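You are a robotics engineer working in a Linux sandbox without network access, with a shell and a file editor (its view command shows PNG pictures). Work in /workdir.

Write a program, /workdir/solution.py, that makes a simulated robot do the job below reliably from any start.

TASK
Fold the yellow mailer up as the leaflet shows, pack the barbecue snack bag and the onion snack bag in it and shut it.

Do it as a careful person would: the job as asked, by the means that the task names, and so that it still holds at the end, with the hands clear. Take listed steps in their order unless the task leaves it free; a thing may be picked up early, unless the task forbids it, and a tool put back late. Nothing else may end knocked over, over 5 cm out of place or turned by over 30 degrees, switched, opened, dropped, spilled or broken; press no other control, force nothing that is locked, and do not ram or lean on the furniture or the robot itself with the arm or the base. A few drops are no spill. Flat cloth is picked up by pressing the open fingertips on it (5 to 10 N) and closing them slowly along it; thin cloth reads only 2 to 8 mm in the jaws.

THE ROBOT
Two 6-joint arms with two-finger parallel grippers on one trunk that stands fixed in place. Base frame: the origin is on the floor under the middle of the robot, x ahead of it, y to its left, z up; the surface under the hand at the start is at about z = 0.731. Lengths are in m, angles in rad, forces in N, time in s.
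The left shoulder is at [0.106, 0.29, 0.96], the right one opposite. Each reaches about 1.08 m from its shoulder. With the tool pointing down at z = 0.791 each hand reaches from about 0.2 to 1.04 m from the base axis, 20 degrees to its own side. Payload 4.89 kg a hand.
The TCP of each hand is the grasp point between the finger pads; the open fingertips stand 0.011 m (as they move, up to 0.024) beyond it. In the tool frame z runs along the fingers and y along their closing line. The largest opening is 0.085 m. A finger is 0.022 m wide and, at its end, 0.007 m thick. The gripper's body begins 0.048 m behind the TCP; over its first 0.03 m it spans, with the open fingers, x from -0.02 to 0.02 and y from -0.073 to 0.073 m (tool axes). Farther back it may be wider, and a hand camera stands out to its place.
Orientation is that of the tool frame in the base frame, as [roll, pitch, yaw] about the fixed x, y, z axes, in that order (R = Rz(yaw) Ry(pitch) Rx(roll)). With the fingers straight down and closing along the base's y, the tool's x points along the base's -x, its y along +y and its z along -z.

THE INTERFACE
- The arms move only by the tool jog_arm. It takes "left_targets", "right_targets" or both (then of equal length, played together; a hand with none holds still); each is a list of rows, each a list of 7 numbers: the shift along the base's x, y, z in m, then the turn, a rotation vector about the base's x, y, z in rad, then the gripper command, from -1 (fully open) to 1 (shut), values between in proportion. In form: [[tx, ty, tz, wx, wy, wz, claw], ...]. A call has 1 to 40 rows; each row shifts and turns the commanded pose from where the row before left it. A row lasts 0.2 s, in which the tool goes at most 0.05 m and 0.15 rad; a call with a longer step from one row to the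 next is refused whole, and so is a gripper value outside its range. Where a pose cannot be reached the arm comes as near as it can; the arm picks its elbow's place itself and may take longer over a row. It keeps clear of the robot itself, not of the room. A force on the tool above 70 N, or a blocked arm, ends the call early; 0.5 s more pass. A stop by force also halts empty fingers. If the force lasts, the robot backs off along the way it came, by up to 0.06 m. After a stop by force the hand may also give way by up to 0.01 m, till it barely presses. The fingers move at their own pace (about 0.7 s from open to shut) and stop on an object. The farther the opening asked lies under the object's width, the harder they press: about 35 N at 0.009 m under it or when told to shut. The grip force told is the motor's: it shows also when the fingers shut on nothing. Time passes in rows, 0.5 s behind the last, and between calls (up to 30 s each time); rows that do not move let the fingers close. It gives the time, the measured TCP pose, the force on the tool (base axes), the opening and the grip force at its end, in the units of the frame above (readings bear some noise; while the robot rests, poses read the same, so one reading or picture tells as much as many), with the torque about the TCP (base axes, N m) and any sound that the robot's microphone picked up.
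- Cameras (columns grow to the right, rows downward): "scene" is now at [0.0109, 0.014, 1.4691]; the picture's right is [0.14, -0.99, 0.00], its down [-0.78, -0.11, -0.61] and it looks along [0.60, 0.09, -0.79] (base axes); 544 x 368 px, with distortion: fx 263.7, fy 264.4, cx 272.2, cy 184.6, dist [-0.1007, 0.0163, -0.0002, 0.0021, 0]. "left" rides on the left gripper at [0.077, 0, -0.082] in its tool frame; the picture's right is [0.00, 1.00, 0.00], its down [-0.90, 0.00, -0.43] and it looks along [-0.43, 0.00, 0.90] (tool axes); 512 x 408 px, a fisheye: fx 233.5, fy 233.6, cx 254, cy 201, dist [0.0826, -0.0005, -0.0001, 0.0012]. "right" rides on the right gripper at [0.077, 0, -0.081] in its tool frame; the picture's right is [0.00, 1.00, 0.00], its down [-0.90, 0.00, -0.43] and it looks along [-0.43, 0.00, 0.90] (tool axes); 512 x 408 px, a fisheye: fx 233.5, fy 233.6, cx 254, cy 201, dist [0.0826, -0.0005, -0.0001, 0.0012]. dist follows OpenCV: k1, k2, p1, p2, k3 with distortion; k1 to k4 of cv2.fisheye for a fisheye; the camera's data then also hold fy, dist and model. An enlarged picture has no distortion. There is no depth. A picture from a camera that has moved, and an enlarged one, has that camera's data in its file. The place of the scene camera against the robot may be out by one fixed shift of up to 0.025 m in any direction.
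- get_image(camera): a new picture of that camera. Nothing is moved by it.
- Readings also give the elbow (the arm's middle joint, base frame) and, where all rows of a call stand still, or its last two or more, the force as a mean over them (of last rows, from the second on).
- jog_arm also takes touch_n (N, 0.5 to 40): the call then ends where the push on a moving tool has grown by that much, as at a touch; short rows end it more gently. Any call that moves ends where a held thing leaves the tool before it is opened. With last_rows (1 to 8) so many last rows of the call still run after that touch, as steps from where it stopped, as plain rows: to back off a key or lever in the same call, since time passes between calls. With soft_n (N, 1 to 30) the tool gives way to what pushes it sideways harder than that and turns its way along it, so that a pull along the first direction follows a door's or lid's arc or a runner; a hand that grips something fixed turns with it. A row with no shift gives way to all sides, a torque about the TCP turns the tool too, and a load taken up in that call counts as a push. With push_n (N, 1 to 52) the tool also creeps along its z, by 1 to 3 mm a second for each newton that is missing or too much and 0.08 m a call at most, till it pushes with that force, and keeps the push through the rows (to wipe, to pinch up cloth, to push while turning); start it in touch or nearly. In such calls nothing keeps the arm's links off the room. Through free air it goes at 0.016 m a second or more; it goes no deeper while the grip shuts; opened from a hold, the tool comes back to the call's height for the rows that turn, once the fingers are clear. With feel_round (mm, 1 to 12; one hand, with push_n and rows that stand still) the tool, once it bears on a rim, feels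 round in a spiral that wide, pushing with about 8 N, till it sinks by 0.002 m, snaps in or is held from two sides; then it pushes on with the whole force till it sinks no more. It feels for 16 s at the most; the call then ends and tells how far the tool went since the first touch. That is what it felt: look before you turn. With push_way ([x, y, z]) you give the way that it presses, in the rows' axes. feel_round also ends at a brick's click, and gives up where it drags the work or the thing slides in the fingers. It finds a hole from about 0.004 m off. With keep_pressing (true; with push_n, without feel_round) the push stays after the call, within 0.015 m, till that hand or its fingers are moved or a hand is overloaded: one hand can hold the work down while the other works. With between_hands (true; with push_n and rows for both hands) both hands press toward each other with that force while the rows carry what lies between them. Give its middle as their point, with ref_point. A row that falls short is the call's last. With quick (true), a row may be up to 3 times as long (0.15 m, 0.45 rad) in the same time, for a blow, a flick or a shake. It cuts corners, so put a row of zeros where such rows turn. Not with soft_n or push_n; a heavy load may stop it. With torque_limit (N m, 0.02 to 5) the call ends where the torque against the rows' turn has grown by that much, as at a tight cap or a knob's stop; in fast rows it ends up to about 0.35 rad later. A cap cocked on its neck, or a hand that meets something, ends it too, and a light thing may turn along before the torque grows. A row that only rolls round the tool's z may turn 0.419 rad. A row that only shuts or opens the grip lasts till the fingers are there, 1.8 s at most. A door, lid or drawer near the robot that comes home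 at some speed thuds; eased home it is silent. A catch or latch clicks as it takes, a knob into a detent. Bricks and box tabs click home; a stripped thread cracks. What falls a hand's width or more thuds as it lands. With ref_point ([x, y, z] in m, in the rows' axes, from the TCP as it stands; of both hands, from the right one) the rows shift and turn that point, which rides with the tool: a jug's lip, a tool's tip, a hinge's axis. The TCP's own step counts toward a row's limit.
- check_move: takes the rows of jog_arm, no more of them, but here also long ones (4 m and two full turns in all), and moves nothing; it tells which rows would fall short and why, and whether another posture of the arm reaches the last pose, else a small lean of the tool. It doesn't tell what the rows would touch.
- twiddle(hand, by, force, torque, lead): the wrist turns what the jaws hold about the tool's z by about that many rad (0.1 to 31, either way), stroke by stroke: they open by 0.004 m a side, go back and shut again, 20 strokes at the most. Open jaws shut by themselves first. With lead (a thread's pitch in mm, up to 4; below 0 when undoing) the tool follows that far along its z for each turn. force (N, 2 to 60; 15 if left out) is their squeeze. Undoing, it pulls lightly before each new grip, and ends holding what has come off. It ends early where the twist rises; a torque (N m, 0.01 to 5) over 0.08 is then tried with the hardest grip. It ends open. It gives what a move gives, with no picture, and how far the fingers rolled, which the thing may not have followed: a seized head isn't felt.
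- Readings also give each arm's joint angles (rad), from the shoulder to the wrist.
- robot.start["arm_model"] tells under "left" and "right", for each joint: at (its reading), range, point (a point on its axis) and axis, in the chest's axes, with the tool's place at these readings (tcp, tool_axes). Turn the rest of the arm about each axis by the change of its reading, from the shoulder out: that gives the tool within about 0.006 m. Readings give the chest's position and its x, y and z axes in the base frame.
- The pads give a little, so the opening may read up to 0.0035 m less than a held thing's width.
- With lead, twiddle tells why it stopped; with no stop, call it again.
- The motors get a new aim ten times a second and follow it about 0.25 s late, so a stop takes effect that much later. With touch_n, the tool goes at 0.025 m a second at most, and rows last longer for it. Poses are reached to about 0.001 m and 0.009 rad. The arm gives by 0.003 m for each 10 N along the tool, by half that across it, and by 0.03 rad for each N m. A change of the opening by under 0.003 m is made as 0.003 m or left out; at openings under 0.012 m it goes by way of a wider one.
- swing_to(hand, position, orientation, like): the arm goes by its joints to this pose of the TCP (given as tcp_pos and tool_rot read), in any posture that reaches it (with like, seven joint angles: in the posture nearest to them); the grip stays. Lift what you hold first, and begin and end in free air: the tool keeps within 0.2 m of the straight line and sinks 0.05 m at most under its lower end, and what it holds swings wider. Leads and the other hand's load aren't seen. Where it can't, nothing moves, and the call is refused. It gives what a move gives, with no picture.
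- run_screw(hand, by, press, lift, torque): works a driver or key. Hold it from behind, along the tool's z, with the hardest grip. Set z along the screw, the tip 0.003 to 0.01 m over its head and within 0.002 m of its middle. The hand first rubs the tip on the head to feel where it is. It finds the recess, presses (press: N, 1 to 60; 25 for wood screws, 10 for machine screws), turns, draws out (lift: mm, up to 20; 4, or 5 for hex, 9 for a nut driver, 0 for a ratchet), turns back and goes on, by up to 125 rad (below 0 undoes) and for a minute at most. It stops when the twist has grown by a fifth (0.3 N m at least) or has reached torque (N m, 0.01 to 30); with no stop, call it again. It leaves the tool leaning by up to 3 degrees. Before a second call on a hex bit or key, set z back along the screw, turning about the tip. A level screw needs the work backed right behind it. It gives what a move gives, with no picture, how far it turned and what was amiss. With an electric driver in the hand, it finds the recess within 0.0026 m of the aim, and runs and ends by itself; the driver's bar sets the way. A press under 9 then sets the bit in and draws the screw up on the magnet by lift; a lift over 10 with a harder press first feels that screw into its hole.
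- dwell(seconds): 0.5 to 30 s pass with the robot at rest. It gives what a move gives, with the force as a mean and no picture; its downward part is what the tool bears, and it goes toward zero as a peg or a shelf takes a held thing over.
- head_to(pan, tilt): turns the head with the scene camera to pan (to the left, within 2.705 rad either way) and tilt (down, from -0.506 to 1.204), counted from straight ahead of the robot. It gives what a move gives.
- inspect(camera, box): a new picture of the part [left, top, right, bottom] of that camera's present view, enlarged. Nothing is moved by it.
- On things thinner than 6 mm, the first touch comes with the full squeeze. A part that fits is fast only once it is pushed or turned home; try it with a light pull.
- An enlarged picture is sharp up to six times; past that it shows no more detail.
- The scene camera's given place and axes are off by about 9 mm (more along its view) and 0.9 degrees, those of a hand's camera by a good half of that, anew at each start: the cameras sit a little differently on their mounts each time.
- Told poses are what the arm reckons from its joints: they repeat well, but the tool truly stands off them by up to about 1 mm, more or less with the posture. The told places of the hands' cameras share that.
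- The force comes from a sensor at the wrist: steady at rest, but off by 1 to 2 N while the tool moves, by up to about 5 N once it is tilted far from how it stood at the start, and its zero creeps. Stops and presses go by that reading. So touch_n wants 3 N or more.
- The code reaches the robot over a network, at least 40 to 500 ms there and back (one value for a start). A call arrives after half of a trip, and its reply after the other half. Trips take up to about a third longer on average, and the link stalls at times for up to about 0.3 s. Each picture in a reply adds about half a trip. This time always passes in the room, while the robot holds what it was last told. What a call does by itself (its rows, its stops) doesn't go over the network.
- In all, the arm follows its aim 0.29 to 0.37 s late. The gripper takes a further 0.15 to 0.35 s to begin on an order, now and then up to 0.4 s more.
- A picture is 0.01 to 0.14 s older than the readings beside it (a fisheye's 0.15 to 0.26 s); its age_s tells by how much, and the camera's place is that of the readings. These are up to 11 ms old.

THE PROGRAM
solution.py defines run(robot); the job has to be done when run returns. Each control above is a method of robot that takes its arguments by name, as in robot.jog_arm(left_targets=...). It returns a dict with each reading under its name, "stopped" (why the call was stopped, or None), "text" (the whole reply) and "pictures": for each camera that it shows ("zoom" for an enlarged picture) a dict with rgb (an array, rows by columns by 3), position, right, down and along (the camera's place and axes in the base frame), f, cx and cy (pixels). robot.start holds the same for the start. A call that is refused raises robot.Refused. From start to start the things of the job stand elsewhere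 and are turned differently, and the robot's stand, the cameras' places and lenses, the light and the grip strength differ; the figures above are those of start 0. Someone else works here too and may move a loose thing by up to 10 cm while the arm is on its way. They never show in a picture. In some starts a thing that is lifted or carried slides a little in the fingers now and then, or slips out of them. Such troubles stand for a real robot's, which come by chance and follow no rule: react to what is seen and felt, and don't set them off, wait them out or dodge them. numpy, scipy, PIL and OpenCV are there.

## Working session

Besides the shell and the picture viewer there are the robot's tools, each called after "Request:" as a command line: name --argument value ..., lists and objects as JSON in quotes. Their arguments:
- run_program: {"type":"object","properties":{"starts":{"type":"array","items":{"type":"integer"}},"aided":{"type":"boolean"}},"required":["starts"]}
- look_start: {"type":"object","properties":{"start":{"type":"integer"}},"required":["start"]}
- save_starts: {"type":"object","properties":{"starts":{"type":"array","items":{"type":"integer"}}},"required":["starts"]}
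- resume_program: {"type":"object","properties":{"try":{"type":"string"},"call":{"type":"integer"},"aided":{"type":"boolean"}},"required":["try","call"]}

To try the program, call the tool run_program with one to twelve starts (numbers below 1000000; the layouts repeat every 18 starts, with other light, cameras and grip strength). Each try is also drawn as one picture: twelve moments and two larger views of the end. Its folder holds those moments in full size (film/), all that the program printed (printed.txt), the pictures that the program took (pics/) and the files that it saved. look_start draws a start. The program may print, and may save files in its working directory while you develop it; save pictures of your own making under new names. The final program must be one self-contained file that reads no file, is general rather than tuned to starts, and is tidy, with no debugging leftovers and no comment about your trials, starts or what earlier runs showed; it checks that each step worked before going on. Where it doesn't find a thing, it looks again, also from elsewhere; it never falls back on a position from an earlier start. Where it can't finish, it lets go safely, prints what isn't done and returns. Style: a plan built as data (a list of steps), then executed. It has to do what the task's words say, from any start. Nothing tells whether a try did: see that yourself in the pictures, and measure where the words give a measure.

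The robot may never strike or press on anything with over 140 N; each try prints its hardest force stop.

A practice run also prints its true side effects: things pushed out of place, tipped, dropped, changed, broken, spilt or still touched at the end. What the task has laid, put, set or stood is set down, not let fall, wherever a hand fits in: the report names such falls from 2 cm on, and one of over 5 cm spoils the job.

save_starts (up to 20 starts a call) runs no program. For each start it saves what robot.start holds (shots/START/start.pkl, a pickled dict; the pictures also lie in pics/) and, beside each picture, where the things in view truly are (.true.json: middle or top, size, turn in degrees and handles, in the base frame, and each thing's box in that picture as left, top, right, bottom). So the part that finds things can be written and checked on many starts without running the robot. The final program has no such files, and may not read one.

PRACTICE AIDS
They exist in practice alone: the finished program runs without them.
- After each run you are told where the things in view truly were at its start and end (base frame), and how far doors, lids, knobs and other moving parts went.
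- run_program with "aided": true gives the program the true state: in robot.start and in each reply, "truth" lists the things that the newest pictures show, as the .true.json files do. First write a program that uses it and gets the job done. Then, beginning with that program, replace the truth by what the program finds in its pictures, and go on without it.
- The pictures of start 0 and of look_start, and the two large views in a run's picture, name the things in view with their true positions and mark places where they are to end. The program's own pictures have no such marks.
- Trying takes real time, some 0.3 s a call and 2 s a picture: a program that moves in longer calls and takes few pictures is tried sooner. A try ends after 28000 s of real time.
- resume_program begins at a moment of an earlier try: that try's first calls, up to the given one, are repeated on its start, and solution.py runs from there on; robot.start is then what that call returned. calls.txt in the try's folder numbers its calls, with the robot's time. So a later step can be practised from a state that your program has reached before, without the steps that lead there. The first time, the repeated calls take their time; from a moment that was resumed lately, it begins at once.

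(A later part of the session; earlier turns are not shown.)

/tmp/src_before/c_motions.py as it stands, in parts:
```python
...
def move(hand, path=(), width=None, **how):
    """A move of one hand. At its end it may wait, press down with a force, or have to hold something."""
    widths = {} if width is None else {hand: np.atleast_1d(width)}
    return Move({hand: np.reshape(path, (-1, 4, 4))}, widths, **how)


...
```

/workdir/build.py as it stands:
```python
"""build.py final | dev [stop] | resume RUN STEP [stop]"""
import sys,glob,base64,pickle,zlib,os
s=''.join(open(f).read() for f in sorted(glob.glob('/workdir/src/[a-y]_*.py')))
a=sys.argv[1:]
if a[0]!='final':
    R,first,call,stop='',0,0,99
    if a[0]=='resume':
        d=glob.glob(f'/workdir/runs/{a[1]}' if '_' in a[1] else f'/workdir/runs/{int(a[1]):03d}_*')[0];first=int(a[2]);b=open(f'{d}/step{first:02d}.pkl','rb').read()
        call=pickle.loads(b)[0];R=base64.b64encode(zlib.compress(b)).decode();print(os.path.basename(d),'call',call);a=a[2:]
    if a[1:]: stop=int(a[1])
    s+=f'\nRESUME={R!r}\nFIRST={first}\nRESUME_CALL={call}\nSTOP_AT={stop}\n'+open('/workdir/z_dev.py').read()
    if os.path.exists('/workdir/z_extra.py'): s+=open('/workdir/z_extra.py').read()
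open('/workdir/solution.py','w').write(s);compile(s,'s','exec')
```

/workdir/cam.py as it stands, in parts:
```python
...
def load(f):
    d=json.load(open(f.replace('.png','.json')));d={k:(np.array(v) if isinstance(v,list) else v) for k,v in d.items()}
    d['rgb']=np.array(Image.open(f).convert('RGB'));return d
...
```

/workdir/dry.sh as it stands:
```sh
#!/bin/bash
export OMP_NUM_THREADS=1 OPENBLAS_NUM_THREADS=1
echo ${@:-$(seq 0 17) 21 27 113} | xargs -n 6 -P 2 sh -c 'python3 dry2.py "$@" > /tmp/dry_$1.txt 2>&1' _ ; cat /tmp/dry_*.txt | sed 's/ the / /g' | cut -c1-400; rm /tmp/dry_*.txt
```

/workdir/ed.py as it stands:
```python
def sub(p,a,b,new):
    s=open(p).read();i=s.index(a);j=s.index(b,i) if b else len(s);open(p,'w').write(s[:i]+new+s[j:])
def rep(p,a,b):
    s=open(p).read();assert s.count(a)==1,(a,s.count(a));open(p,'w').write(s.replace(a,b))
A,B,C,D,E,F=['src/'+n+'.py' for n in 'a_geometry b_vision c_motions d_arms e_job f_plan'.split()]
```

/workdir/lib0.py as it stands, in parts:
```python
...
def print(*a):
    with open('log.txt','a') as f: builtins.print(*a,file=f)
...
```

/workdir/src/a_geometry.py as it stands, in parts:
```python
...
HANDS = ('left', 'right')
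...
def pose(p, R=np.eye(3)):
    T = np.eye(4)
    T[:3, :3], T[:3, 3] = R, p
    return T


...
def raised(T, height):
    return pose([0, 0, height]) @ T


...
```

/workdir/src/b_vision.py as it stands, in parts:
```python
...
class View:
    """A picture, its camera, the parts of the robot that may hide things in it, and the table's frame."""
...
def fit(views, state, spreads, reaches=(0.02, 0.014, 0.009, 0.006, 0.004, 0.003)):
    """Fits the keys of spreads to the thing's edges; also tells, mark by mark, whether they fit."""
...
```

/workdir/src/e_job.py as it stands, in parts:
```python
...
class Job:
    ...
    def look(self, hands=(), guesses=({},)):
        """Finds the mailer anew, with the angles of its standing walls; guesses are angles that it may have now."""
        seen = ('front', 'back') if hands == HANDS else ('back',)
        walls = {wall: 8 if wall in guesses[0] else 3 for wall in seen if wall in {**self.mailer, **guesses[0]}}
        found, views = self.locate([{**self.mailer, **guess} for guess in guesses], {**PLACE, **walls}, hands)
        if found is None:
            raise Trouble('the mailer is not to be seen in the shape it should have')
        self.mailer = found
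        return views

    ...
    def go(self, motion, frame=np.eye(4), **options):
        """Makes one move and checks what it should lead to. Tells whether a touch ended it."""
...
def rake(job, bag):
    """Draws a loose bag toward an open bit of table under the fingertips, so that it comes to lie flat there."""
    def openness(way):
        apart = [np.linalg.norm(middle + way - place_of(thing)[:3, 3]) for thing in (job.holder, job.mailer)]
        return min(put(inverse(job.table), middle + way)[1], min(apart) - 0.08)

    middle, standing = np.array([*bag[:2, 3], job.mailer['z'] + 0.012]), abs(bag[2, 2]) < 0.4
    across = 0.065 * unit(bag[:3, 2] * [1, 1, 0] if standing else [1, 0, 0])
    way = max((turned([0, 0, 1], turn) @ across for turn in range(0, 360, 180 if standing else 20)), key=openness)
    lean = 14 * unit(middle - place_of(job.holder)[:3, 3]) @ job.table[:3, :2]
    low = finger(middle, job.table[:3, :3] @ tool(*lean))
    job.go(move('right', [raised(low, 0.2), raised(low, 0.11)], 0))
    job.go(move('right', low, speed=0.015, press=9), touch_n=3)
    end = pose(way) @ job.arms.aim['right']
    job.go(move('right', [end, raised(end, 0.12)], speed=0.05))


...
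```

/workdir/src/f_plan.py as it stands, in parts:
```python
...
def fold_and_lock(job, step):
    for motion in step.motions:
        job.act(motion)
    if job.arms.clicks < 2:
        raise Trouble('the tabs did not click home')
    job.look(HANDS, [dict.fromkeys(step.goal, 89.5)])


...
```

```bash
cd /workdir && cat > t17.py <<'E'
import pickle,glob,sys,numpy as np
src=''.join(open(f).read() for f in sorted(glob.glob('/workdir/src/[a-y]_*.py')));exec(src)
from multiprocessing import Pool
def live(st): return {k:(globals()[v] if k=='shape' else v) for k,v in st.items()}
def one(f):
    try: state,found,spreads,vs,fresh,table,m,h=pickle.load(open(f,'rb'))
    except Exception: return
    if state['shape']!='mailer_shape' or 'front' not in spreads or state.get('right inner',0)<80 or not found: return
    views=[]
    for c,d,b,g in vs:
        v=View(c,d,b,table);v.grey=g;views.append(v)
    t=fresh.get('yellow mailer')
    if not t: return
    out=[]
    for st,sp in((live(state),spreads),({**live(state),'front':88.5},{k:v for k,v in spreads.items() if k!='front'})):
        r,fits=fit(views,st,sp)
        out+=[1000*np.hypot(r['x']-t['centre'][0],r['y']-t['centre'][1]),abs((r['yaw']-t['yaw']+90)%180-90),fits.mean(),r['front']]
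    return f,out
fs=sorted(glob.glob('runs/0[6-8][0-9]_*/look*.pkl'))
print(len(fs))
with Pool(8) as p: R=[r for r in p.map(one,fs,chunksize=8) if r]
A=np.array([r[1] for r in R]);np.set_printoptions(precision=2,suppress=True)
print(len(A));print('mean',A.mean(0));print('max',A.max(0));print('min',A.min(0))
for f,o in sorted(R,key=lambda r:r[1][3])[:6]+sorted(R,key=lambda r:-r[1][4])[:6]: print(f,np.array(o))
E
nproc; timeout 550 python3 t17.py
```

```text
2
1327
95
mean [ 1.38  0.29  0.93 86.86  1.22  0.28  0.93 88.5 ]
max [ 3.73  1.07  0.99 89.84  3.11  0.88  0.99 88.5 ]
min [ 0.17  0.01  0.72 75.8   0.05  0.    0.81 88.5 ]
runs/065_start113/look0232.pkl [ 2.43  0.28  0.81 75.8   1.54  0.35  0.9  88.5 ]
runs/085_start211/look0228.pkl [ 1.53  0.39  0.86 77.95  1.01  0.45  0.92 88.5 ]
runs/072_start44/look0231.pkl [ 1.77  0.09  0.94 78.42  1.74  0.07  0.96 88.5 ]
runs/065_start113/look0200.pkl [ 1.06  0.57  0.91 78.76  0.64  0.37  0.89 88.5 ]
runs/085_start211/look0196.pkl [ 0.68  0.31  0.84 80.1   0.6   0.32  0.85 88.5 ]
runs/072_start42/look0312.pkl [ 3.73  0.17  0.89 81.06  2.81  0.27  0.85 88.5 ]
runs/065_start33/look0236.pkl [ 3.22  0.52  0.94 84.09  3.11  0.49  0.91 88.5 ]
runs/065_start38/look0377.pkl [ 3.35  0.94  0.89 86.3   3.    0.83  0.89 88.5 ]
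runs/072_start42/look0312.pkl [ 3.73  0.17  0.89 81.06  2.81  0.27  0.85 88.5 ]
runs/065_start28/look0381.pkl [ 2.89  0.01  0.94 88.04  2.79  0.03  0.92 88.5 ]
runs/072_start58/look0245.pkl [ 2.92  0.03  0.95 88.    2.76  0.06  0.96 88.5 ]
runs/065_start33/look0270.pkl [ 3.27  0.04  0.97 85.5   2.72  0.06  0.91 88.5 ]
```

```bash
cd /workdir && python3 - <<'E'
exec(open('ed.py').read())
rep(E,"""        seen = ('front', 'back') if hands == HANDS else ('back',)
        walls = {wall: 8 if wall in guesses[0] else 3 for wall in seen if wall in {**self.mailer, **guesses[0]}}
""","""        folded = {**self.mailer, **guesses[0]}
        # Once a side wall is rolled in, the front wall stays square.
        free = ('front', 'back') if hands == HANDS and 'right inner' not in folded else ('back',)
        walls = {wall: 8 if wall in guesses[0] else 3 for wall in free if wall in folded}
""")
rep(F,"job.look(HANDS, [dict.fromkeys(step.goal, 89.5)])","job.look(HANDS, [{'front': 88.5, **dict.fromkeys(step.goal, 89.5)}])")
rep(E,"""    job.go(move('right', low, speed=0.015, press=9), touch_n=3)
    end = pose(way) @ job.arms.aim['right']
    job.go(move('right', [end, raised(end, 0.12)], speed=0.05))
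""","""    if job.go(move('right', low, speed=0.015), touch_n=3):
        # A standing bag may topple under the fingers.
        with suppress(Trouble):
            job.go(move('right', wait=0.4, press=7))
    job.go(move('right', pose(way) @ job.arms.aim['right'], speed=0.025), touch_n=12)
    job.go(move('right', raised(job.arms.aim['right'], 0.12), speed=0.08))
""")
E
python3 build.py resume 085_start211 8 11; sed -i 's/^NRE=3/NRE=3/' z_extra.py
```

```text
085_start211 call 197
```

Request:
resume_program --try "085_start211" --call 197 --aided true

```text
start 211: the program ran to its end; ended at 1328 s after 514 calls; force stops 0; side effects: none; picture: runs/090_start211/film.png
truly, at the start (base frame, m): yellow mailer middle [0.649, 0.031, 0.731], turned -105.0 degrees; barbecue snack bag middle [0.675, -0.269, 0.797], turned 85.0 degrees; yellow mailer inside top [0.653, 0.03, 0.732], turned -105.0 degrees; onion snack bag middle [0.609, -0.263, 0.797], turned 85.0 degrees; yellow mailer left front ear middle [0.589, 0.158, 0.731], turned to -0.0 degrees (shut 90.0, open 0.0); wooden bag holder middle [0.642, -0.266, 0.754], turned 85.0 degrees; yellow mailer front wall middle [0.561, 0.054, 0.731], turned to 0.0 degrees (shut 90.0, open 0.0); yellow mailer left outer wall middle [0.68, 0.149, 0.731], turned to -0.0 degrees (shut 90.0, open 0.0); yellow mailer left wall top middle [0.689, 0.186, 0.731], turned to 0.0 degrees (shut 90.0, open 0.0); yellow mailer right inner wall middle [0.599, -0.161, 0.731], turned to 0.0 degrees (shut 90.0, open 0.0); bag spout middle [0.771, -0.448, 0.763], turned -96.0 degrees; yellow mailer left inner wall middle [0.699, 0.222, 0.731], turned to 0.0 degrees (shut 90.0, open 0.0); yellow mailer right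 wall top middle [0.609, -0.124, 0.731], turned to 0.0 degrees (shut 90.0, open 0.0); yellow mailer right front ear middle [0.535, -0.051, 0.731], turned to -0.0 degrees (shut 90.0, open 0.0); yellow mailer left back ear middle [0.764, 0.113, 0.731], turned to 0.0 degrees (shut 90.0, open 0.0); yellow mailer right outer wall middle [0.619, -0.087, 0.731], turned to -0.0 degrees (shut 90.0, open 0.0)
truly, at the end (base frame, m): yellow mailer middle [0.623, 0.161, 0.731], turned -113.0 degrees; barbecue snack bag middle [0.626, 0.169, 0.745], turned -112.0 degrees; yellow mailer inside top [0.627, 0.16, 0.732], turned -113.0 degrees; onion snack bag middle [0.62, 0.154, 0.771], turned -113.0 degrees; wooden bag holder middle [0.642, -0.267, 0.754], turned 84.0 degrees; yellow mailer left lid wing middle [0.716, 0.236, 0.859], turned to -0.2 degrees (shut 90.0, open 0.0); yellow mailer left wall top middle [0.655, 0.239, 0.803], turned to 89.0 degrees (shut 90.0, open 0.0); yellow mailer right lid wing middle [0.636, 0.043, 0.859], turned to -0.2 degrees (shut 90.0, open 0.0); yellow mailer left front ear middle [0.626, 0.251, 0.766], turned to 89.5 degrees (shut 90.0, open 0.0); yellow mailer left outer wall middle [0.656, 0.241, 0.768], turned to 89.6 degrees (shut 90.0, open 0.0); yellow mailer left inner wall middle [0.654, 0.236, 0.768], turned to 90.4 degrees (shut 90.0, open 0.0); yellow mailer tuck flap middle [0.676, 0.14, 0.946], turned to 0.9 degrees (shut 90.0, open 0.0); yellow mailer left back ear middle [0.684, 0.227, 0.766], turned to 89.5 degrees (shut 90.0, open 0.0); yellow mailer right wall top middle [0.591, 0.084, 0.803], turned to 88.5 degrees (shut 90.0, open 0.0); yellow mailer lid middle [0.676, 0.139, 0.858], turned to 0.5 degrees (shut 90.0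, open 0.0); yellow mailer front wall middle [0.571, 0.183, 0.767], turned to 89.2 degrees (shut 90.0, open 0.0)
truly, parts that move: yellow mailer left front ear turns from 90 (shut) to 0 (open) degrees: -0 at the start, -27.7 to 149.1 on the way, 89.5 at the end; yellow mailer front wall turns from 90 (shut) to 0 (open) degrees: 0 at the start, 0 to 149.6 on the way, 89.2 at the end; yellow mailer left outer wall turns from 90 (shut) to 0 (open) degrees: -0 at the start, -0 to 90.3 on the way, 89.6 at the end; yellow mailer left wall top turns from 90 (shut) to 0 (open) degrees: 0 at the start, 0 to 104 on the way, 89 at the end; yellow mailer right inner wall turns from 90 (shut) to 0 (open) degrees: 0 at the start, 0 to 97.8 on the way, 90.9 at the end; yellow mailer left inner wall turns from 90 (shut) to 0 (open) degrees: 0 at the start, 0 to 102.4 on the way, 90.4 at the end; yellow mailer right wall top turns from 90 (shut) to 0 (open) degrees: 0 at the start, 0 to 103.9 on the way, 88.5 at the end; yellow mailer right front ear turns from 90 (shut) to 0 (open) degrees: -0 at the start, -27.7 to 146.3 on the way, 89.5 at the end
pack the barbecue snack bag: redropped
pack the barbecue snack bag: redropped
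pack the barbecue snack bag: redropped
pack the barbecue snack bag: redropped
pack the onion snack bag: redropped
pack the onion snack bag: redropped
pack the onion snack bag: redropped
pack the onion snack bag: redropped
```

```bash
cd /workdir && grep -e '^   \*' -e TROUBLE -e BAGS -e 'jump.*yellow' -e '  press' $(ls -d runs/*|tail -1)/log.txt | cut -c1-170
```

```text
     jump 205 yellow [-0.001 -0.001  0.013] to [0.588, 0.165, 0.744] -113.0 8 ['perform', 'perform', 'fold_and_lock', 'act']
     jump 208 yellow [ 0.     0.001 -0.012] to [0.588, 0.166, 0.731] -113.0 0 ['perform', 'perform', 'fold_and_lock', 'act']
  press left 7.3 -> 11.6 of 12.7 dz -1.9
     jump 234 yellow [ 0.034 -0.005  0.   ] to [0.623, 0.161, 0.732] -113.0 1 ['perform', 'bring', 'shift_mailer', 'drag_by_wall']
   * left 256 box [262. 135.  31.] holder [131.   7.] edge 174 tilt 90
TROUBLE 256 redropped ['pack', 'lay_over', 'leave']
   * found 275 err [5. 1. 7.] up [-1.    0.    0.06] true z 31 tilt 90
  press right 0.3 -> 2.1 of 7.4 dz -5.1
   * raked 286 box [226. 125.  12.] holder [170.   6.] edge 175 tilt 90
   * found 294 err [ 3.  0. -3.] up [0.11 0.05 0.99] true z 12 tilt 90
   * left 310 box [289. 170.  12.] holder [ 97. -19.] edge 201 tilt 90
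TROUBLE 310 redropped ['pack', 'set_down', 'leave']
   * found 329 err [ 1.  0. -2.] up [-0.03  0.09  1.  ] true z 12 tilt 90
  press right 0.7 -> 5.1 of 7.5 dz -6.9
   * raked 340 box [260. 167.  12.] holder [126. -26.] edge 206 tilt 90
   * found 348 err [ 0. -0. -2.] up [-0.01  0.08  1.  ] true z 12 tilt 90
   * left 365 box [287. 180.  12.] holder [ 96. -29.] edge 210 tilt 90
TROUBLE 365 redropped ['pack', 'set_down', 'leave']
   * found 384 err [ 4. -0. -5.] up [0.12 0.1  0.99] true z 12 tilt 90
  press right 1.6 -> 5.6 of 7.9 dz -6.4
   * raked 395 box [248. 187.  12.] holder [131. -49.] edge 228 tilt 90
   * found 403 err [ 4.  0. -6.] up [0.09 0.11 0.99] true z 12 tilt 90
   * left 419 box [292. 179.  15.] holder [ 92. -28.] edge 208 tilt 100
TROUBLE 419 redropped ['pack', 'set_down', 'leave']
   * found 438 err [-0. -1.  0.] up [ 0.02 -0.22  0.98] true z 15 tilt 100
  press right 0.7 -> 5.3 of 7.3 dz -8.3
   * raked 449 box [246. 189.  12.] holder [133. -48.] edge 230 tilt 90
   * found 457 err [-0. -1.  1.] up [0.02 0.08 1.  ] true z 12 tilt 90
   * left 500 box [245. 123.  12.] holder [153.  13.] edge 168 tilt 90
TROUBLE 500 redropped ['pack', 'lay_over', 'leave']
   * found 519 err [ 1. -1. -2.] up [0.01 0.1  1.  ] true z 12 tilt 90
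   * left 537 box [283. 174.  12.] holder [102. -25.] edge 206 tilt 90
TROUBLE 537 redropped ['pack', 'set_down', 'leave']
   * found 556 err [ 1. -1. -4.] up [ 0.04 -0.1   0.99] true z 12 tilt 90
  press right 2.2 -> 6.3 of 8.3 dz -6.7
   * raked 567 box [253. 171.  12.] holder [132. -31.] edge 211 tilt 90
   * found 575 err [ 0. -1. -4.] up [ 0.04 -0.07  1.  ] true z 12 tilt 90
   * left 590 box [301. 196.  12.] holder [ 79. -40.] edge 222 tilt 90
TROUBLE 590 redropped ['pack', 'set_down', 'leave']
   * found 609 err [ 3.  0. -2.] up [0.15 0.08 0.99] true z 12 tilt 90
  press right 3.2 -> 7.1 of 10.0 dz -8.4
   * raked 620 box [247. 205.  12.] holder [128. -63.] edge 246 tilt 90
   * found 628 err [ 3.  0. -3.] up [0.13 0.1  0.99] true z 12 tilt 90
   * left 644 box [289. 191.  15.] holder [ 92. -38.] edge 221 tilt 101
TROUBLE 644 redropped ['pack', 'set_down', 'leave']
   * found 663 err [-0. -2.  2.] up [0.05 0.25 0.97] true z 15 tilt 101
  press right 0.8 -> 4.4 of 7.8 dz -8.3
   * raked 674 box [255. 196.  12.] holder [122. -55.] edge 235 tilt 90
   * found 682 err [ 1. -0. -1.] up [ 0.09 -0.09  0.99] true z 12 tilt 90
BAGS ('bar', array([-9., -0., 14.]), 1, 90) ('oni', array([ 8., -0., 40.]), 0, 90)
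```

```bash
cd /workdir && mv z_extra.py old/x_stances.py && python3 build.py final && awk 'length>120' solution.py; wc solution.py; python3 - <<'E'
import ast,re
s=open('/workdir/solution.py').read();t=ast.parse(s)
names=[n.name for n in ast.walk(t) if isinstance(n,(ast.FunctionDef,ast.ClassDef))]
names+=[x.id for n in t.body if isinstance(n,ast.Assign) for tg in n.targets for x in ast.walk(tg) if isinstance(x,ast.Name)]
names+=[a.asname or a.name for n in t.body if isinstance(n,(ast.Import,ast.ImportFrom)) for a in n.names]
print('unused',[n for n in set(names) if len(re.findall(r'\b'+n+r'\b',s))<2])
print(re.findall(r'open\(|pickle|truth',s))
E
./dry.sh | paste - - | tail -12; cp solution.py old/solution_091.py; cp -r src old/src_091
```

```text
 1746 10371 82618 solution.py
unused ['run']
[]
15 602s [e0.43 m0.64,0.02] 4  	   edge 0.091 gap 0.54 y 0.09 yaw 16 hy 0.12
16 610s [e0.46 m0.62,0.06] 4  	   edge 0.056 gap 0.42 y 0.12 yaw -16 hy 0.20
17 625s [e0.37 m0.52,0.23] 5  	   edge 0.108 gap 0.36 y 0.17 yaw -16 hy 0.14
21 630s [e0.34 m0.58,0.17] 5  	   edge 0.109 gap 0.39 y 0.13 yaw 0 hy 0.15
27 621s [e0.54 m0.71,0.07] 5  	   edge 0.052 gap 0.39 y 0.09 yaw -8 hy 0.21
113 617s [e0.55 m0.69,0.13] 5  	   edge 0.056 gap 0.36 y 0.12 yaw -16 hy 0.24
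6 624s [e0.53 m0.71,0.14] 5  	   edge 0.056 gap 0.39 y 0.12 yaw -16 hy 0.15
7 627s [e0.37 m0.51,0.19] 5  	   edge 0.080 gap 0.42 y 0.13 yaw -8 hy 0.11
8 655s [e0.53 m0.79,0.19] 7  	   edge 0.052 gap 0.36 y 0.09 yaw -8 hy 0.15
9 629s [e0.39 m0.58,0.20] 5  	   edge 0.060 gap 0.33 y 0.14 yaw -24 hy 0.21
10 649s [e0.46 m0.62,0.14] 6  	   edge 0.060 gap 0.42 y 0.14 yaw -24 hy 0.19
11 626s [e0.44 m0.59,0.27] 5  	   edge 0.060 gap 0.39 y 0.14 yaw -24 hy 0.15
```

Request:
run_program --starts '[220,221,222,223,224,225,226,227,228,229,230,231]'

```text
start 220: the program ran to its end; ended at 757 s after 379 calls; force stops 0; side effects: none; picture: runs/091_start220/film.png
truly, at the start (base frame, m): yellow mailer middle [0.636, 0.327, 0.731], turned -80.0 degrees; barbecue snack bag middle [0.721, -0.083, 0.797], turned 37.0 degrees; yellow mailer inside top [0.64, 0.328, 0.732], turned -80.0 degrees; onion snack bag middle [0.682, -0.03, 0.797], turned 37.0 degrees; wooden bag holder middle [0.702, -0.056, 0.754], turned 37.0 degrees; yellow mailer right inner wall middle [0.672, 0.132, 0.731], turned to 0.0 degrees (shut 90.0, open 0.0); yellow mailer left outer wall middle [0.615, 0.447, 0.731], turned to -0.0 degrees (shut 90.0, open 0.0); yellow mailer left wall top middle [0.608, 0.485, 0.731], turned to 0.0 degrees (shut 90.0, open 0.0); yellow mailer left inner wall middle [0.601, 0.522, 0.731], turned to 0.0 degrees (shut 90.0, open 0.0); yellow mailer left back ear middle [0.706, 0.45, 0.731], turned to 0.0 degrees (shut 90.0, open 0.0); yellow mailer right wall top middle [0.665, 0.169, 0.731], turned to 0.0 degrees (shut 90.0, open 0.0); yellow mailer left front ear middle [0.528, 0.417, 0.731], turned to -0.0 degrees (shut 90.0, open 0.0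); yellow mailer right front ear middle [0.567, 0.204, 0.731], turned to -0.0 degrees (shut 90.0, open 0.0); yellow mailer back wall middle [0.727, 0.344, 0.731], turned to -0.0 degrees (shut 90.0, open 0.0); yellow mailer left lid wing middle [0.798, 0.463, 0.731], turned to 0.0 degrees (shut 90.0, open 0.0); yellow mailer right outer wall middle [0.658, 0.207, 0.731], turned to -0.0 degrees (shut 90.0, open 0.0)
truly, at the end (base frame, m): yellow mailer middle [0.613, 0.229, 0.731], turned -101.0 degrees; wooden bag holder middle [0.702, -0.056, 0.754], turned 37.0 degrees; yellow mailer right wall top middle [0.597, 0.147, 0.803], turned to 88.5 degrees (shut 90.0, open 0.0); yellow mailer right outer wall middle [0.596, 0.144, 0.767], turned to 89.6 degrees (shut 90.0, open 0.0); yellow mailer right lid wing middle [0.598, 0.152, 0.774], turned to 89.2 degrees (shut 90.0, open 0.0); yellow mailer right inner wall middle [0.597, 0.149, 0.768], turned to 90.9 degrees (shut 90.0, open 0.0); yellow mailer right front ear middle [0.566, 0.153, 0.766], turned to 89.5 degrees (shut 90.0, open 0.0); yellow mailer left wall top middle [0.629, 0.311, 0.803], turned to 88.3 degrees (shut 90.0, open 0.0); yellow mailer left front ear middle [0.598, 0.317, 0.766], turned to 89.5 degrees (shut 90.0, open 0.0); yellow mailer lid middle [0.612, 0.229, 0.801], turned to 91.1 degrees (shut 90.0, open 0.0); yellow mailer left outer wall middle [0.629, 0.313, 0.767], turned to 89.6 degrees (shut 90.0, open 0.0); yellow mailer left lid wing middle [0.628, 0.305, 0.774], turned to 89.2 degrees (shut 90.0, open 0.0); yellow mailer left inner wall middle [0.628, 0.308, 0.768], turned to 91.1 degrees (shut 90.0, open 0.0); yellow mailer back wall middle [0.667, 0.218, 0.767], turned to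 91.0 degrees (shut 90.0, open 0.0); bag spout middle [0.892, -0.207, 0.763], turned -78.0 degrees; yellow mailer tuck flap middle [0.559, 0.239, 0.766], turned to 88.6 degrees (shut 90.0, open 0.0)
truly, parts that move: yellow mailer right inner wall turns from 90 (shut) to 0 (open) degrees: 0 at the start, 0 to 105.2 on the way, 90.9 at the end; yellow mailer left outer wall turns from 90 (shut) to 0 (open) degrees: -0 at the start, -0 to 90.3 on the way, 89.6 at the end; yellow mailer left wall top turns from 90 (shut) to 0 (open) degrees: 0 at the start, 0 to 104 on the way, 88.3 at the end; yellow mailer left inner wall turns from 90 (shut) to 0 (open) degrees: 0 at the start, 0 to 106.1 on the way, 91.1 at the end; yellow mailer left back ear turns from 90 (shut) to 0 (open) degrees: 0 at the start, -12.8 to 153.8 on the way, 89.5 at the end; yellow mailer right wall top turns from 90 (shut) to 0 (open) degrees: 0 at the start, 0 to 98.7 on the way, 88.5 at the end; yellow mailer left front ear turns from 90 (shut) to 0 (open) degrees: -0 at the start, -27.7 to 147.9 on the way, 89.5 at the end; yellow mailer right front ear turns from 90 (shut) to 0 (open) degrees: -0 at the start, -27.7 to 142.6 on the way, 89.5 at the end
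The mailer is folded up, packed and shut.

start 221: the program ran to its end; ended at 769 s after 380 calls; force stops 0; side effects: none; picture: runs/091_start221/film.png
truly, at the start (base frame, m): yellow mailer middle [0.576, 0.213, 0.735], turned -23.0 degrees; barbecue snack bag middle [0.714, -0.085, 0.801], turned 5.0 degrees; yellow mailer inside top [0.578, 0.217, 0.736], turned -23.0 degrees; onion snack bag middle [0.708, -0.019, 0.801], turned 5.0 degrees; yellow mailer left back ear middle [0.511, 0.338, 0.735], turned to 0.0 degrees (shut 90.0, open 0.0); yellow mailer back wall middle [0.612, 0.298, 0.735], turned to -0.0 degrees (shut 90.0, open 0.0); yellow mailer left lid wing middle [0.55, 0.423, 0.735], turned to 0.0 degrees (shut 90.0, open 0.0); yellow mailer lid middle [0.647, 0.382, 0.735], turned to 0.0 degrees (shut 90.0, open 0.0); yellow mailer left outer wall middle [0.464, 0.26, 0.735], turned to -0.0 degrees (shut 90.0, open 0.0); yellow mailer left wall top middle [0.428, 0.275, 0.735], turned to -0.0 degrees (shut 90.0, open 0.0); yellow mailer right back ear middle [0.711, 0.255, 0.735], turned to 0.0 degrees (shut 90.0, open 0.0); yellow mailer left inner wall middle [0.393, 0.29, 0.735], turned to 0.0 degrees (shut 90.0, open 0.0); yellow mailer tuck flap middle [0.68, 0.463, 0.735], turned to -0.0 degrees (shut 90.0, open 0.0); yellow mailer right lid wing middle [0.743, 0.342, 0.735], turned to 0.0 degrees (shut 90.0, open 0.0); yellow mailer left front ear middle [0.441, 0.172, 0.735], turned to -0.0 degrees (shut 90.0, open 0.0); yellow mailer front wall middle [0.541, 0.129, 0.735], turned to 0.0 degrees (shut 90.0, open 0.0)
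truly, at the end (base frame, m): yellow mailer middle [0.581, 0.267, 0.735], turned -87.0 degrees; wooden bag holder middle [0.711, -0.052, 0.758], turned 5.0 degrees; yellow mailer right wall top middle [0.585, 0.183, 0.807], turned to 89.0 degrees (shut 90.0, open 0.0); yellow mailer left wall top middle [0.577, 0.351, 0.807], turned to 89.5 degrees (shut 90.0, open 0.0); yellow mailer left front ear middle [0.546, 0.349, 0.77], turned to 89.5 degrees (shut 90.0, open 0.0); yellow mailer right front ear middle [0.554, 0.182, 0.77], turned to 89.5 degrees (shut 90.0, open 0.0); yellow mailer right outer wall middle [0.585, 0.181, 0.771], turned to 89.6 degrees (shut 90.0, open 0.0); yellow mailer right lid wing middle [0.585, 0.189, 0.778], turned to 89.3 degrees (shut 90.0, open 0.0); yellow mailer right inner wall middle [0.585, 0.186, 0.772], turned to 90.4 degrees (shut 90.0, open 0.0); yellow mailer left outer wall middle [0.577, 0.353, 0.771], turned to 89.6 degrees (shut 90.0, open 0.0); yellow mailer left lid wing middle [0.578, 0.345, 0.778], turned to 89.2 degrees (shut 90.0, open 0.0); yellow mailer left inner wall middle [0.577, 0.348, 0.772], turned to 89.9 degrees (shut 90.0, open 0.0); yellow mailer lid middle [0.581, 0.267, 0.805], turned to 91.1 degrees (shut 90.0, open 0.0); yellow mailer front wall middle [0.525, 0.264, 0.771], turned to 89.3 degrees (shut 90.0, open 0.0); yellow mailer tuck flap middle [0.527, 0.264, 0.77], turned to 88.6 degrees (shut 90.0, open 0.0); bag spout middle [0.831, -0.185, 0.767], turned -79.0 degrees
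truly, parts that move: yellow mailer left back ear turns from 90 (shut) to 0 (open) degrees: 0 at the start, -11 to 153.2 on the way, 89.5 at the end; yellow mailer back wall turns from 90 (shut) to 0 (open) degrees: -0 at the start, -0 to 145.9 on the way, 91.1 at the end; yellow mailer left lid wing turns from 90 (shut) to 0 (open) degrees: 0 at the start, -0.3 to 155.5 on the way, 89.2 at the end; yellow mailer lid turns from 90 (shut) to 0 (open) degrees: 0 at the start, -0.2 to 91.1 on the way, 91.1 at the end; yellow mailer left outer wall turns from 90 (shut) to 0 (open) degrees: -0 at the start, -0 to 90.3 on the way, 89.6 at the end; yellow mailer left wall top turns from 90 (shut) to 0 (open) degrees: -0 at the start, -0 to 104.1 on the way, 89.5 at the end; yellow mailer right back ear turns from 90 (shut) to 0 (open) degrees: 0 at the start, -11 to 146.6 on the way, 89.5 at the end; yellow mailer left inner wall turns from 90 (shut) to 0 (open) degrees: 0 at the start, 0 to 100.5 on the way, 89.9 at the end
The mailer is folded up, packed and shut.

start 222: the program ran to its end; ended at 820 s after 405 calls; force stops 0; side effects: none; picture: runs/091_start222/film.png
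truly, at the start (base frame, m): yellow mailer middle [0.712, 0.141, 0.735], turned -157.0 degrees; barbecue snack bag middle [0.683, -0.22, 0.801], turned 139.0 degrees; yellow mailer inside top [0.713, 0.138, 0.736], turned -157.0 degrees; onion snack bag middle [0.64, -0.27, 0.801], turned 139.0 degrees; yellow mailer right front ear middle [0.577, 0.183, 0.735], turned to -0.0 degrees (shut 90.0, open 0.0); wooden bag holder middle [0.662, -0.245, 0.758], turned 139.0 degrees; yellow mailer front wall middle [0.676, 0.226, 0.735], turned to 0.0 degrees (shut 90.0, open 0.0); yellow mailer right outer wall middle [0.599, 0.094, 0.735], turned to -0.0 degrees (shut 90.0, open 0.0); yellow mailer right wall top middle [0.564, 0.08, 0.735], turned to -0.0 degrees (shut 90.0, open 0.0); yellow mailer right inner wall middle [0.529, 0.065, 0.735], turned to 0.0 degrees (shut 90.0, open 0.0); yellow mailer left front ear middle [0.777, 0.267, 0.735], turned to -0.0 degrees (shut 90.0, open 0.0); bag spout middle [0.824, -0.407, 0.767], turned -96.0 degrees; yellow mailer right back ear middle [0.647, 0.016, 0.735], turned to 0.0 degrees (shut 90.0, open 0.0); yellow mailer right lid wing middle [0.686, -0.068, 0.735], turned to 0.0 degrees (shut 90.0, open 0.0); yellow mailer back wall middle [0.747, 0.056, 0.735], turned to -0.0 degrees (shut 90.0, open 0.0); yellow mailer left outer wall middle [0.824, 0.188, 0.735], turned to -0.0 degrees (shut 90.0, open 0.0)
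truly, at the end (base frame, m): yellow mailer middle [0.672, 0.144, 0.735], turned -112.0 degrees; wooden bag holder middle [0.662, -0.245, 0.758], turned 139.0 degrees; yellow mailer left wall top middle [0.702, 0.222, 0.808], turned to 88.3 degrees (shut 90.0, open 0.0); yellow mailer left front ear middle [0.673, 0.234, 0.77], turned to 89.5 degrees (shut 90.0, open 0.0); yellow mailer left outer wall middle [0.703, 0.224, 0.772], turned to 89.6 degrees (shut 90.0, open 0.0); yellow mailer left lid wing middle [0.701, 0.216, 0.778], turned to 89.2 degrees (shut 90.0, open 0.0); yellow mailer left inner wall middle [0.701, 0.219, 0.772], turned to 91.1 degrees (shut 90.0, open 0.0); yellow mailer right wall top middle [0.641, 0.066, 0.808], turned to 88.7 degrees (shut 90.0, open 0.0); yellow mailer lid middle [0.672, 0.144, 0.805], turned to 91.1 degrees (shut 90.0, open 0.0); yellow mailer right outer wall middle [0.64, 0.064, 0.772], turned to 89.6 degrees (shut 90.0, open 0.0); yellow mailer right lid wing middle [0.644, 0.072, 0.778], turned to 89.3 degrees (shut 90.0, open 0.0); yellow mailer right inner wall middle [0.642, 0.069, 0.772], turned to 90.7 degrees (shut 90.0, open 0.0); yellow mailer front wall middle [0.619, 0.165, 0.771], turned to 89.3 degrees (shut 90.0, open 0.0); yellow mailer tuck flap middle [0.621, 0.164, 0.77], turned to 88.6 degrees (shut 90.0, open 0.0); yellow mailer right front ear middle [0.612, 0.078, 0.77], turned to 89.5 degrees (shut 90.0, open 0.0); bag spout middle [0.824, -0.407, 0.767], turned -96.0 degrees
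truly, parts that move: yellow mailer right front ear turns from 90 (shut) to 0 (open) degrees: -0 at the start, -27.7 to 145.6 on the way, 89.5 at the end; yellow mailer front wall turns from 90 (shut) to 0 (open) degrees: 0 at the start, 0 to 149.5 on the way, 89.3 at the end; yellow mailer right outer wall turns from 90 (shut) to 0 (open) degrees: -0 at the start, -0 to 90.3 on the way, 89.6 at the end; yellow mailer right wall top turns from 90 (shut) to 0 (open) degrees: -0 at the start, -0 to 100.1 on the way, 88.7 at the end; yellow mailer right inner wall turns from 90 (shut) to 0 (open) degrees: 0 at the start, 0 to 106.6 on the way, 90.7 at the end; yellow mailer left front ear turns from 90 (shut) to 0 (open) degrees: -0 at the start, -27.7 to 147 on the way, 89.5 at the end; yellow mailer right back ear turns from 90 (shut) to 0 (open) degrees: 0 at the start, -13 to 152.3 on the way, 89.5 at the end; yellow mailer right lid wing turns from 90 (shut) to 0 (open) degrees: 0 at the start, -0.3 to 153.1 on the way, 89.3 at the end
The mailer is folded up, packed and shut.

start 223: the program ran to its end; ended at 822 s after 376 calls; force stops 0; side effects: none; picture: runs/091_start223/film.png
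truly, at the start (base frame, m): yellow mailer middle [0.51, 0.191, 0.733], turned -106.0 degrees; barbecue snack bag middle [0.51, -0.145, 0.798], turned 85.0 degrees; yellow mailer inside top [0.514, 0.19, 0.734], turned -106.0 degrees; onion snack bag middle [0.444, -0.14, 0.798], turned 85.0 degrees; yellow mailer left back ear middle [0.627, 0.27, 0.733], turned to 0.0 degrees (shut 90.0, open 0.0); yellow mailer left wall top middle [0.555, 0.345, 0.733], turned to 0.0 degrees (shut 90.0, open 0.0); yellow mailer left outer wall middle [0.544, 0.308, 0.733], turned to -0.0 degrees (shut 90.0, open 0.0); yellow mailer left inner wall middle [0.566, 0.381, 0.733], turned to 0.0 degrees (shut 90.0, open 0.0); yellow mailer left lid wing middle [0.715, 0.24, 0.733], turned to 0.0 degrees (shut 90.0, open 0.0); wooden bag holder middle [0.477, -0.143, 0.756], turned 85.0 degrees; yellow mailer back wall middle [0.598, 0.165, 0.733], turned to -0.0 degrees (shut 90.0, open 0.0); yellow mailer left front ear middle [0.454, 0.321, 0.733], turned to -0.0 degrees (shut 90.0, open 0.0); yellow mailer lid middle [0.685, 0.14, 0.733], turned to -0.0 degrees (shut 90.0, open 0.0); bag spout middle [0.672, -0.33, 0.765], turned -95.0 degrees; yellow mailer front wall middle [0.422, 0.217, 0.733], turned to 0.0 degrees (shut 90.0, open 0.0); yellow mailer right inner wall middle [0.454, 0.001, 0.733], turned to 0.0 degrees (shut 90.0, open 0.0)
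truly, at the end (base frame, m): yellow mailer middle [0.541, 0.283, 0.733], turned -106.0 degrees; wooden bag holder middle [0.477, -0.143, 0.756], turned 85.0 degrees; yellow mailer left wall top middle [0.565, 0.363, 0.805], turned to 88.7 degrees (shut 90.0, open 0.0); yellow mailer left front ear middle [0.534, 0.372, 0.767], turned to 89.5 degrees (shut 90.0, open 0.0); yellow mailer left outer wall middle [0.565, 0.365, 0.769], turned to 89.6 degrees (shut 90.0, open 0.0); yellow mailer left lid wing middle [0.563, 0.357, 0.775], turned to 89.2 degrees (shut 90.0, open 0.0); yellow mailer left inner wall middle [0.564, 0.36, 0.769], turned to 90.7 degrees (shut 90.0, open 0.0); bag spout middle [0.672, -0.33, 0.765], turned -95.0 degrees; yellow mailer lid middle [0.541, 0.283, 0.803], turned to 91.1 degrees (shut 90.0, open 0.0); yellow mailer front wall middle [0.487, 0.299, 0.768], turned to 89.3 degrees (shut 90.0, open 0.0); yellow mailer tuck flap middle [0.489, 0.298, 0.768], turned to 88.5 degrees (shut 90.0, open 0.0); yellow mailer back wall middle [0.594, 0.267, 0.769], turned to 91.0 degrees (shut 90.0, open 0.0); yellow mailer right wall top middle [0.517, 0.202, 0.805], turned to 88.6 degrees (shut 90.0, open 0.0); yellow mailer right lid wing middle [0.52, 0.208, 0.775], turned to 89.3 degrees (shut 90.0, open 0.0); yellow mailer right front ear middle [0.487, 0.211, 0.767], turned to 89.5 degrees (shut 90.0, open 0.0); yellow mailer right inner wall middle [0.518, 0.205, 0.769], turned to 90.8 degrees (shut 90.0, open 0.0)
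truly, parts that move: yellow mailer left back ear turns from 90 (shut) to 0 (open) degrees: 0 at the start, -12.1 to 155.2 on the way, 89.5 at the end; yellow mailer left wall top turns from 90 (shut) to 0 (open) degrees: 0 at the start, 0 to 104 on the way, 88.7 at the end; yellow mailer left outer wall turns from 90 (shut) to 0 (open) degrees: -0 at the start, -0 to 90.3 on the way, 89.6 at the end; yellow mailer left inner wall turns from 90 (shut) to 0 (open) degrees: 0 at the start, 0 to 106.3 on the way, 90.7 at the end; yellow mailer left lid wing turns from 90 (shut) to 0 (open) degrees: 0 at the start, -0.1 to 158.4 on the way, 89.2 at the end; yellow mailer back wall turns from 90 (shut) to 0 (open) degrees: -0 at the start, -0 to 146.4 on the way, 91 at the end; yellow mailer left front ear turns from 90 (shut) to 0 (open) degrees: -0 at the start, -27.7 to 147.6 on the way, 89.5 at the end; yellow mailer lid turns from 90 (shut) to 0 (open) degrees: -0 at the start, -0 to 91.1 on the way, 91.1 at the end
The mailer is folded up, packed and shut.

start 224: the program ran to its end; ended at 1045 s after 509 calls; force stops 0; side effects: none; picture: runs/091_start224/film.png
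truly, at the start (base frame, m): yellow mailer middle [0.79, 0.194, 0.733], turned -140.0 degrees; barbecue snack bag middle [0.678, -0.162, 0.799], turned 135.0 degrees; yellow mailer inside top [0.792, 0.191, 0.734], turned -140.0 degrees; onion snack bag middle [0.631, -0.209, 0.799], turned 135.0 degrees; wooden bag holder middle [0.655, -0.185, 0.756], turned 135.0 degrees; yellow mailer front wall middle [0.731, 0.265, 0.733], turned to 0.0 degrees (shut 90.0, open 0.0); yellow mailer right front ear middle [0.649, 0.194, 0.733], turned to -0.0 degrees (shut 90.0, open 0.0); yellow mailer left front ear middle [0.815, 0.333, 0.733], turned to -0.0 degrees (shut 90.0, open 0.0); yellow mailer right inner wall middle [0.638, 0.067, 0.733], turned to 0.0 degrees (shut 90.0, open 0.0); yellow mailer right outer wall middle [0.696, 0.116, 0.733], turned to -0.0 degrees (shut 90.0, open 0.0); bag spout middle [0.801, -0.423, 0.765], turned -100.0 degrees; yellow mailer right wall top middle [0.667, 0.092, 0.733], turned to 0.0 degrees (shut 90.0, open 0.0); yellow mailer right lid wing middle [0.827, -0.013, 0.733], turned to 0.0 degrees (shut 90.0, open 0.0); yellow mailer right back ear middle [0.765, 0.056, 0.733], turned to 0.0 degrees (shut 90.0, open 0.0); yellow mailer left outer wall middle [0.883, 0.273, 0.733], turned to -0.0 degrees (shut 90.0, open 0.0)
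truly, at the end (base frame, m): yellow mailer middle [0.671, 0.177, 0.733], turned -91.0 degrees; wooden bag holder middle [0.655, -0.185, 0.756], turned 135.0 degrees; yellow mailer left wall top middle [0.673, 0.261, 0.805], turned to 88.5 degrees (shut 90.0, open 0.0); yellow mailer left outer wall middle [0.673, 0.263, 0.769], turned to 89.6 degrees (shut 90.0, open 0.0); yellow mailer left lid wing middle [0.674, 0.253, 0.776], turned to 92.4 degrees (shut 90.0, open 0.0); yellow mailer left inner wall middle [0.673, 0.258, 0.77], turned to 90.9 degrees (shut 90.0, open 0.0); yellow mailer left front ear middle [0.642, 0.261, 0.768], turned to 89.5 degrees (shut 90.0, open 0.0); yellow mailer lid middle [0.671, 0.177, 0.803], turned to 91.1 degrees (shut 90.0, open 0.0); bag spout middle [0.801, -0.423, 0.765], turned -100.0 degrees; yellow mailer back wall middle [0.727, 0.176, 0.769], turned to 91.0 degrees (shut 90.0, open 0.0); yellow mailer tuck flap middle [0.617, 0.178, 0.768], turned to 88.5 degrees (shut 90.0, open 0.0); yellow mailer front wall middle [0.615, 0.178, 0.769], turned to 89.3 degrees (shut 90.0, open 0.0); spacer sleeve middle [0.843, -0.501, 0.799], turned -100.0 degrees; yellow mailer right wall top middle [0.67, 0.093, 0.805], turned to 88.5 degrees (shut 90.0, open 0.0); yellow mailer right front ear middle [0.638, 0.094, 0.768], turned to 89.5 degrees (shut 90.0, open 0.0); yellow mailer right outer wall middle [0.669, 0.091, 0.769], turned to 89.6 degrees (shut 90.0, open 0.0)
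truly, parts that move: yellow mailer front wall turns from 90 (shut) to 0 (open) degrees: 0 at the start, 0 to 149.7 on the way, 89.3 at the end; yellow mailer right front ear turns from 90 (shut) to 0 (open) degrees: -0 at the start, -27.7 to 147.3 on the way, 89.5 at the end; yellow mailer left front ear turns from 90 (shut) to 0 (open) degrees: -0 at the start, -27.7 to 146.9 on the way, 89.5 at the end; yellow mailer right inner wall turns from 90 (shut) to 0 (open) degrees: 0 at the start, 0 to 105.6 on the way, 90.9 at the end; yellow mailer right outer wall turns from 90 (shut) to 0 (open) degrees: -0 at the start, -0 to 90.3 on the way, 89.6 at the end; yellow mailer right wall top turns from 90 (shut) to 0 (open) degrees: 0 at the start, 0 to 96.8 on the way, 88.5 at the end; yellow mailer right lid wing turns from 90 (shut) to 0 (open) degrees: 0 at the start, -0.2 to 156.6 on the way, 89.3 at the end; yellow mailer right back ear turns from 90 (shut) to 0 (open) degrees: 0 at the start, -11.1 to 154.5 on the way, 89.5 at the end
pack the barbecue snack bag: the bag has slipped out
pack the barbecue snack bag: the right hand cannot reach there
The mailer is folded up, packed and shut.

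start 225: the program ran to its end; ended at 893 s after 396 calls; force stops 0; side effects: none; picture: runs/091_start225/film.png
truly, at the start (base frame, m): yellow mailer middle [0.711, 0.075, 0.729], turned -128.0 degrees; barbecue snack bag middle [0.726, -0.293, 0.795], turned 33.0 degrees; yellow mailer inside top [0.715, 0.072, 0.73], turned -128.0 degrees; onion snack bag middle [0.689, -0.238, 0.795], turned 33.0 degrees; wooden bag holder middle [0.708, -0.265, 0.752], turned 33.0 degrees; bag spout middle [0.79, -0.463, 0.761], turned -102.0 degrees; yellow mailer left front ear middle [0.706, 0.216, 0.729], turned to -0.0 degrees (shut 90.0, open 0.0); spacer sleeve middle [0.83, -0.543, 0.796], turned -102.0 degrees; yellow mailer left outer wall middle [0.786, 0.171, 0.729], turned to -0.0 degrees (shut 90.0, open 0.0); yellow mailer left wall top middle [0.81, 0.201, 0.729], turned to 0.0 degrees (shut 90.0, open 0.0); yellow mailer front wall middle [0.639, 0.131, 0.729], turned to 0.0 degrees (shut 90.0, open 0.0); yellow mailer left inner wall middle [0.833, 0.231, 0.729], turned to 0.0 degrees (shut 90.0, open 0.0); yellow mailer right lid wing middle [0.792, -0.121, 0.729], turned to 0.0 degrees (shut 90.0, open 0.0); yellow mailer left back ear middle [0.849, 0.105, 0.729], turned to 0.0 degrees (shut 90.0, open 0.0); yellow mailer right back ear middle [0.716, -0.066, 0.729], turned to 0.0 degrees (shut 90.0, open 0.0); yellow mailer right front ear middle [0.574, 0.044, 0.729], turned to -0.0 degrees (shut 90.0, open 0.0)
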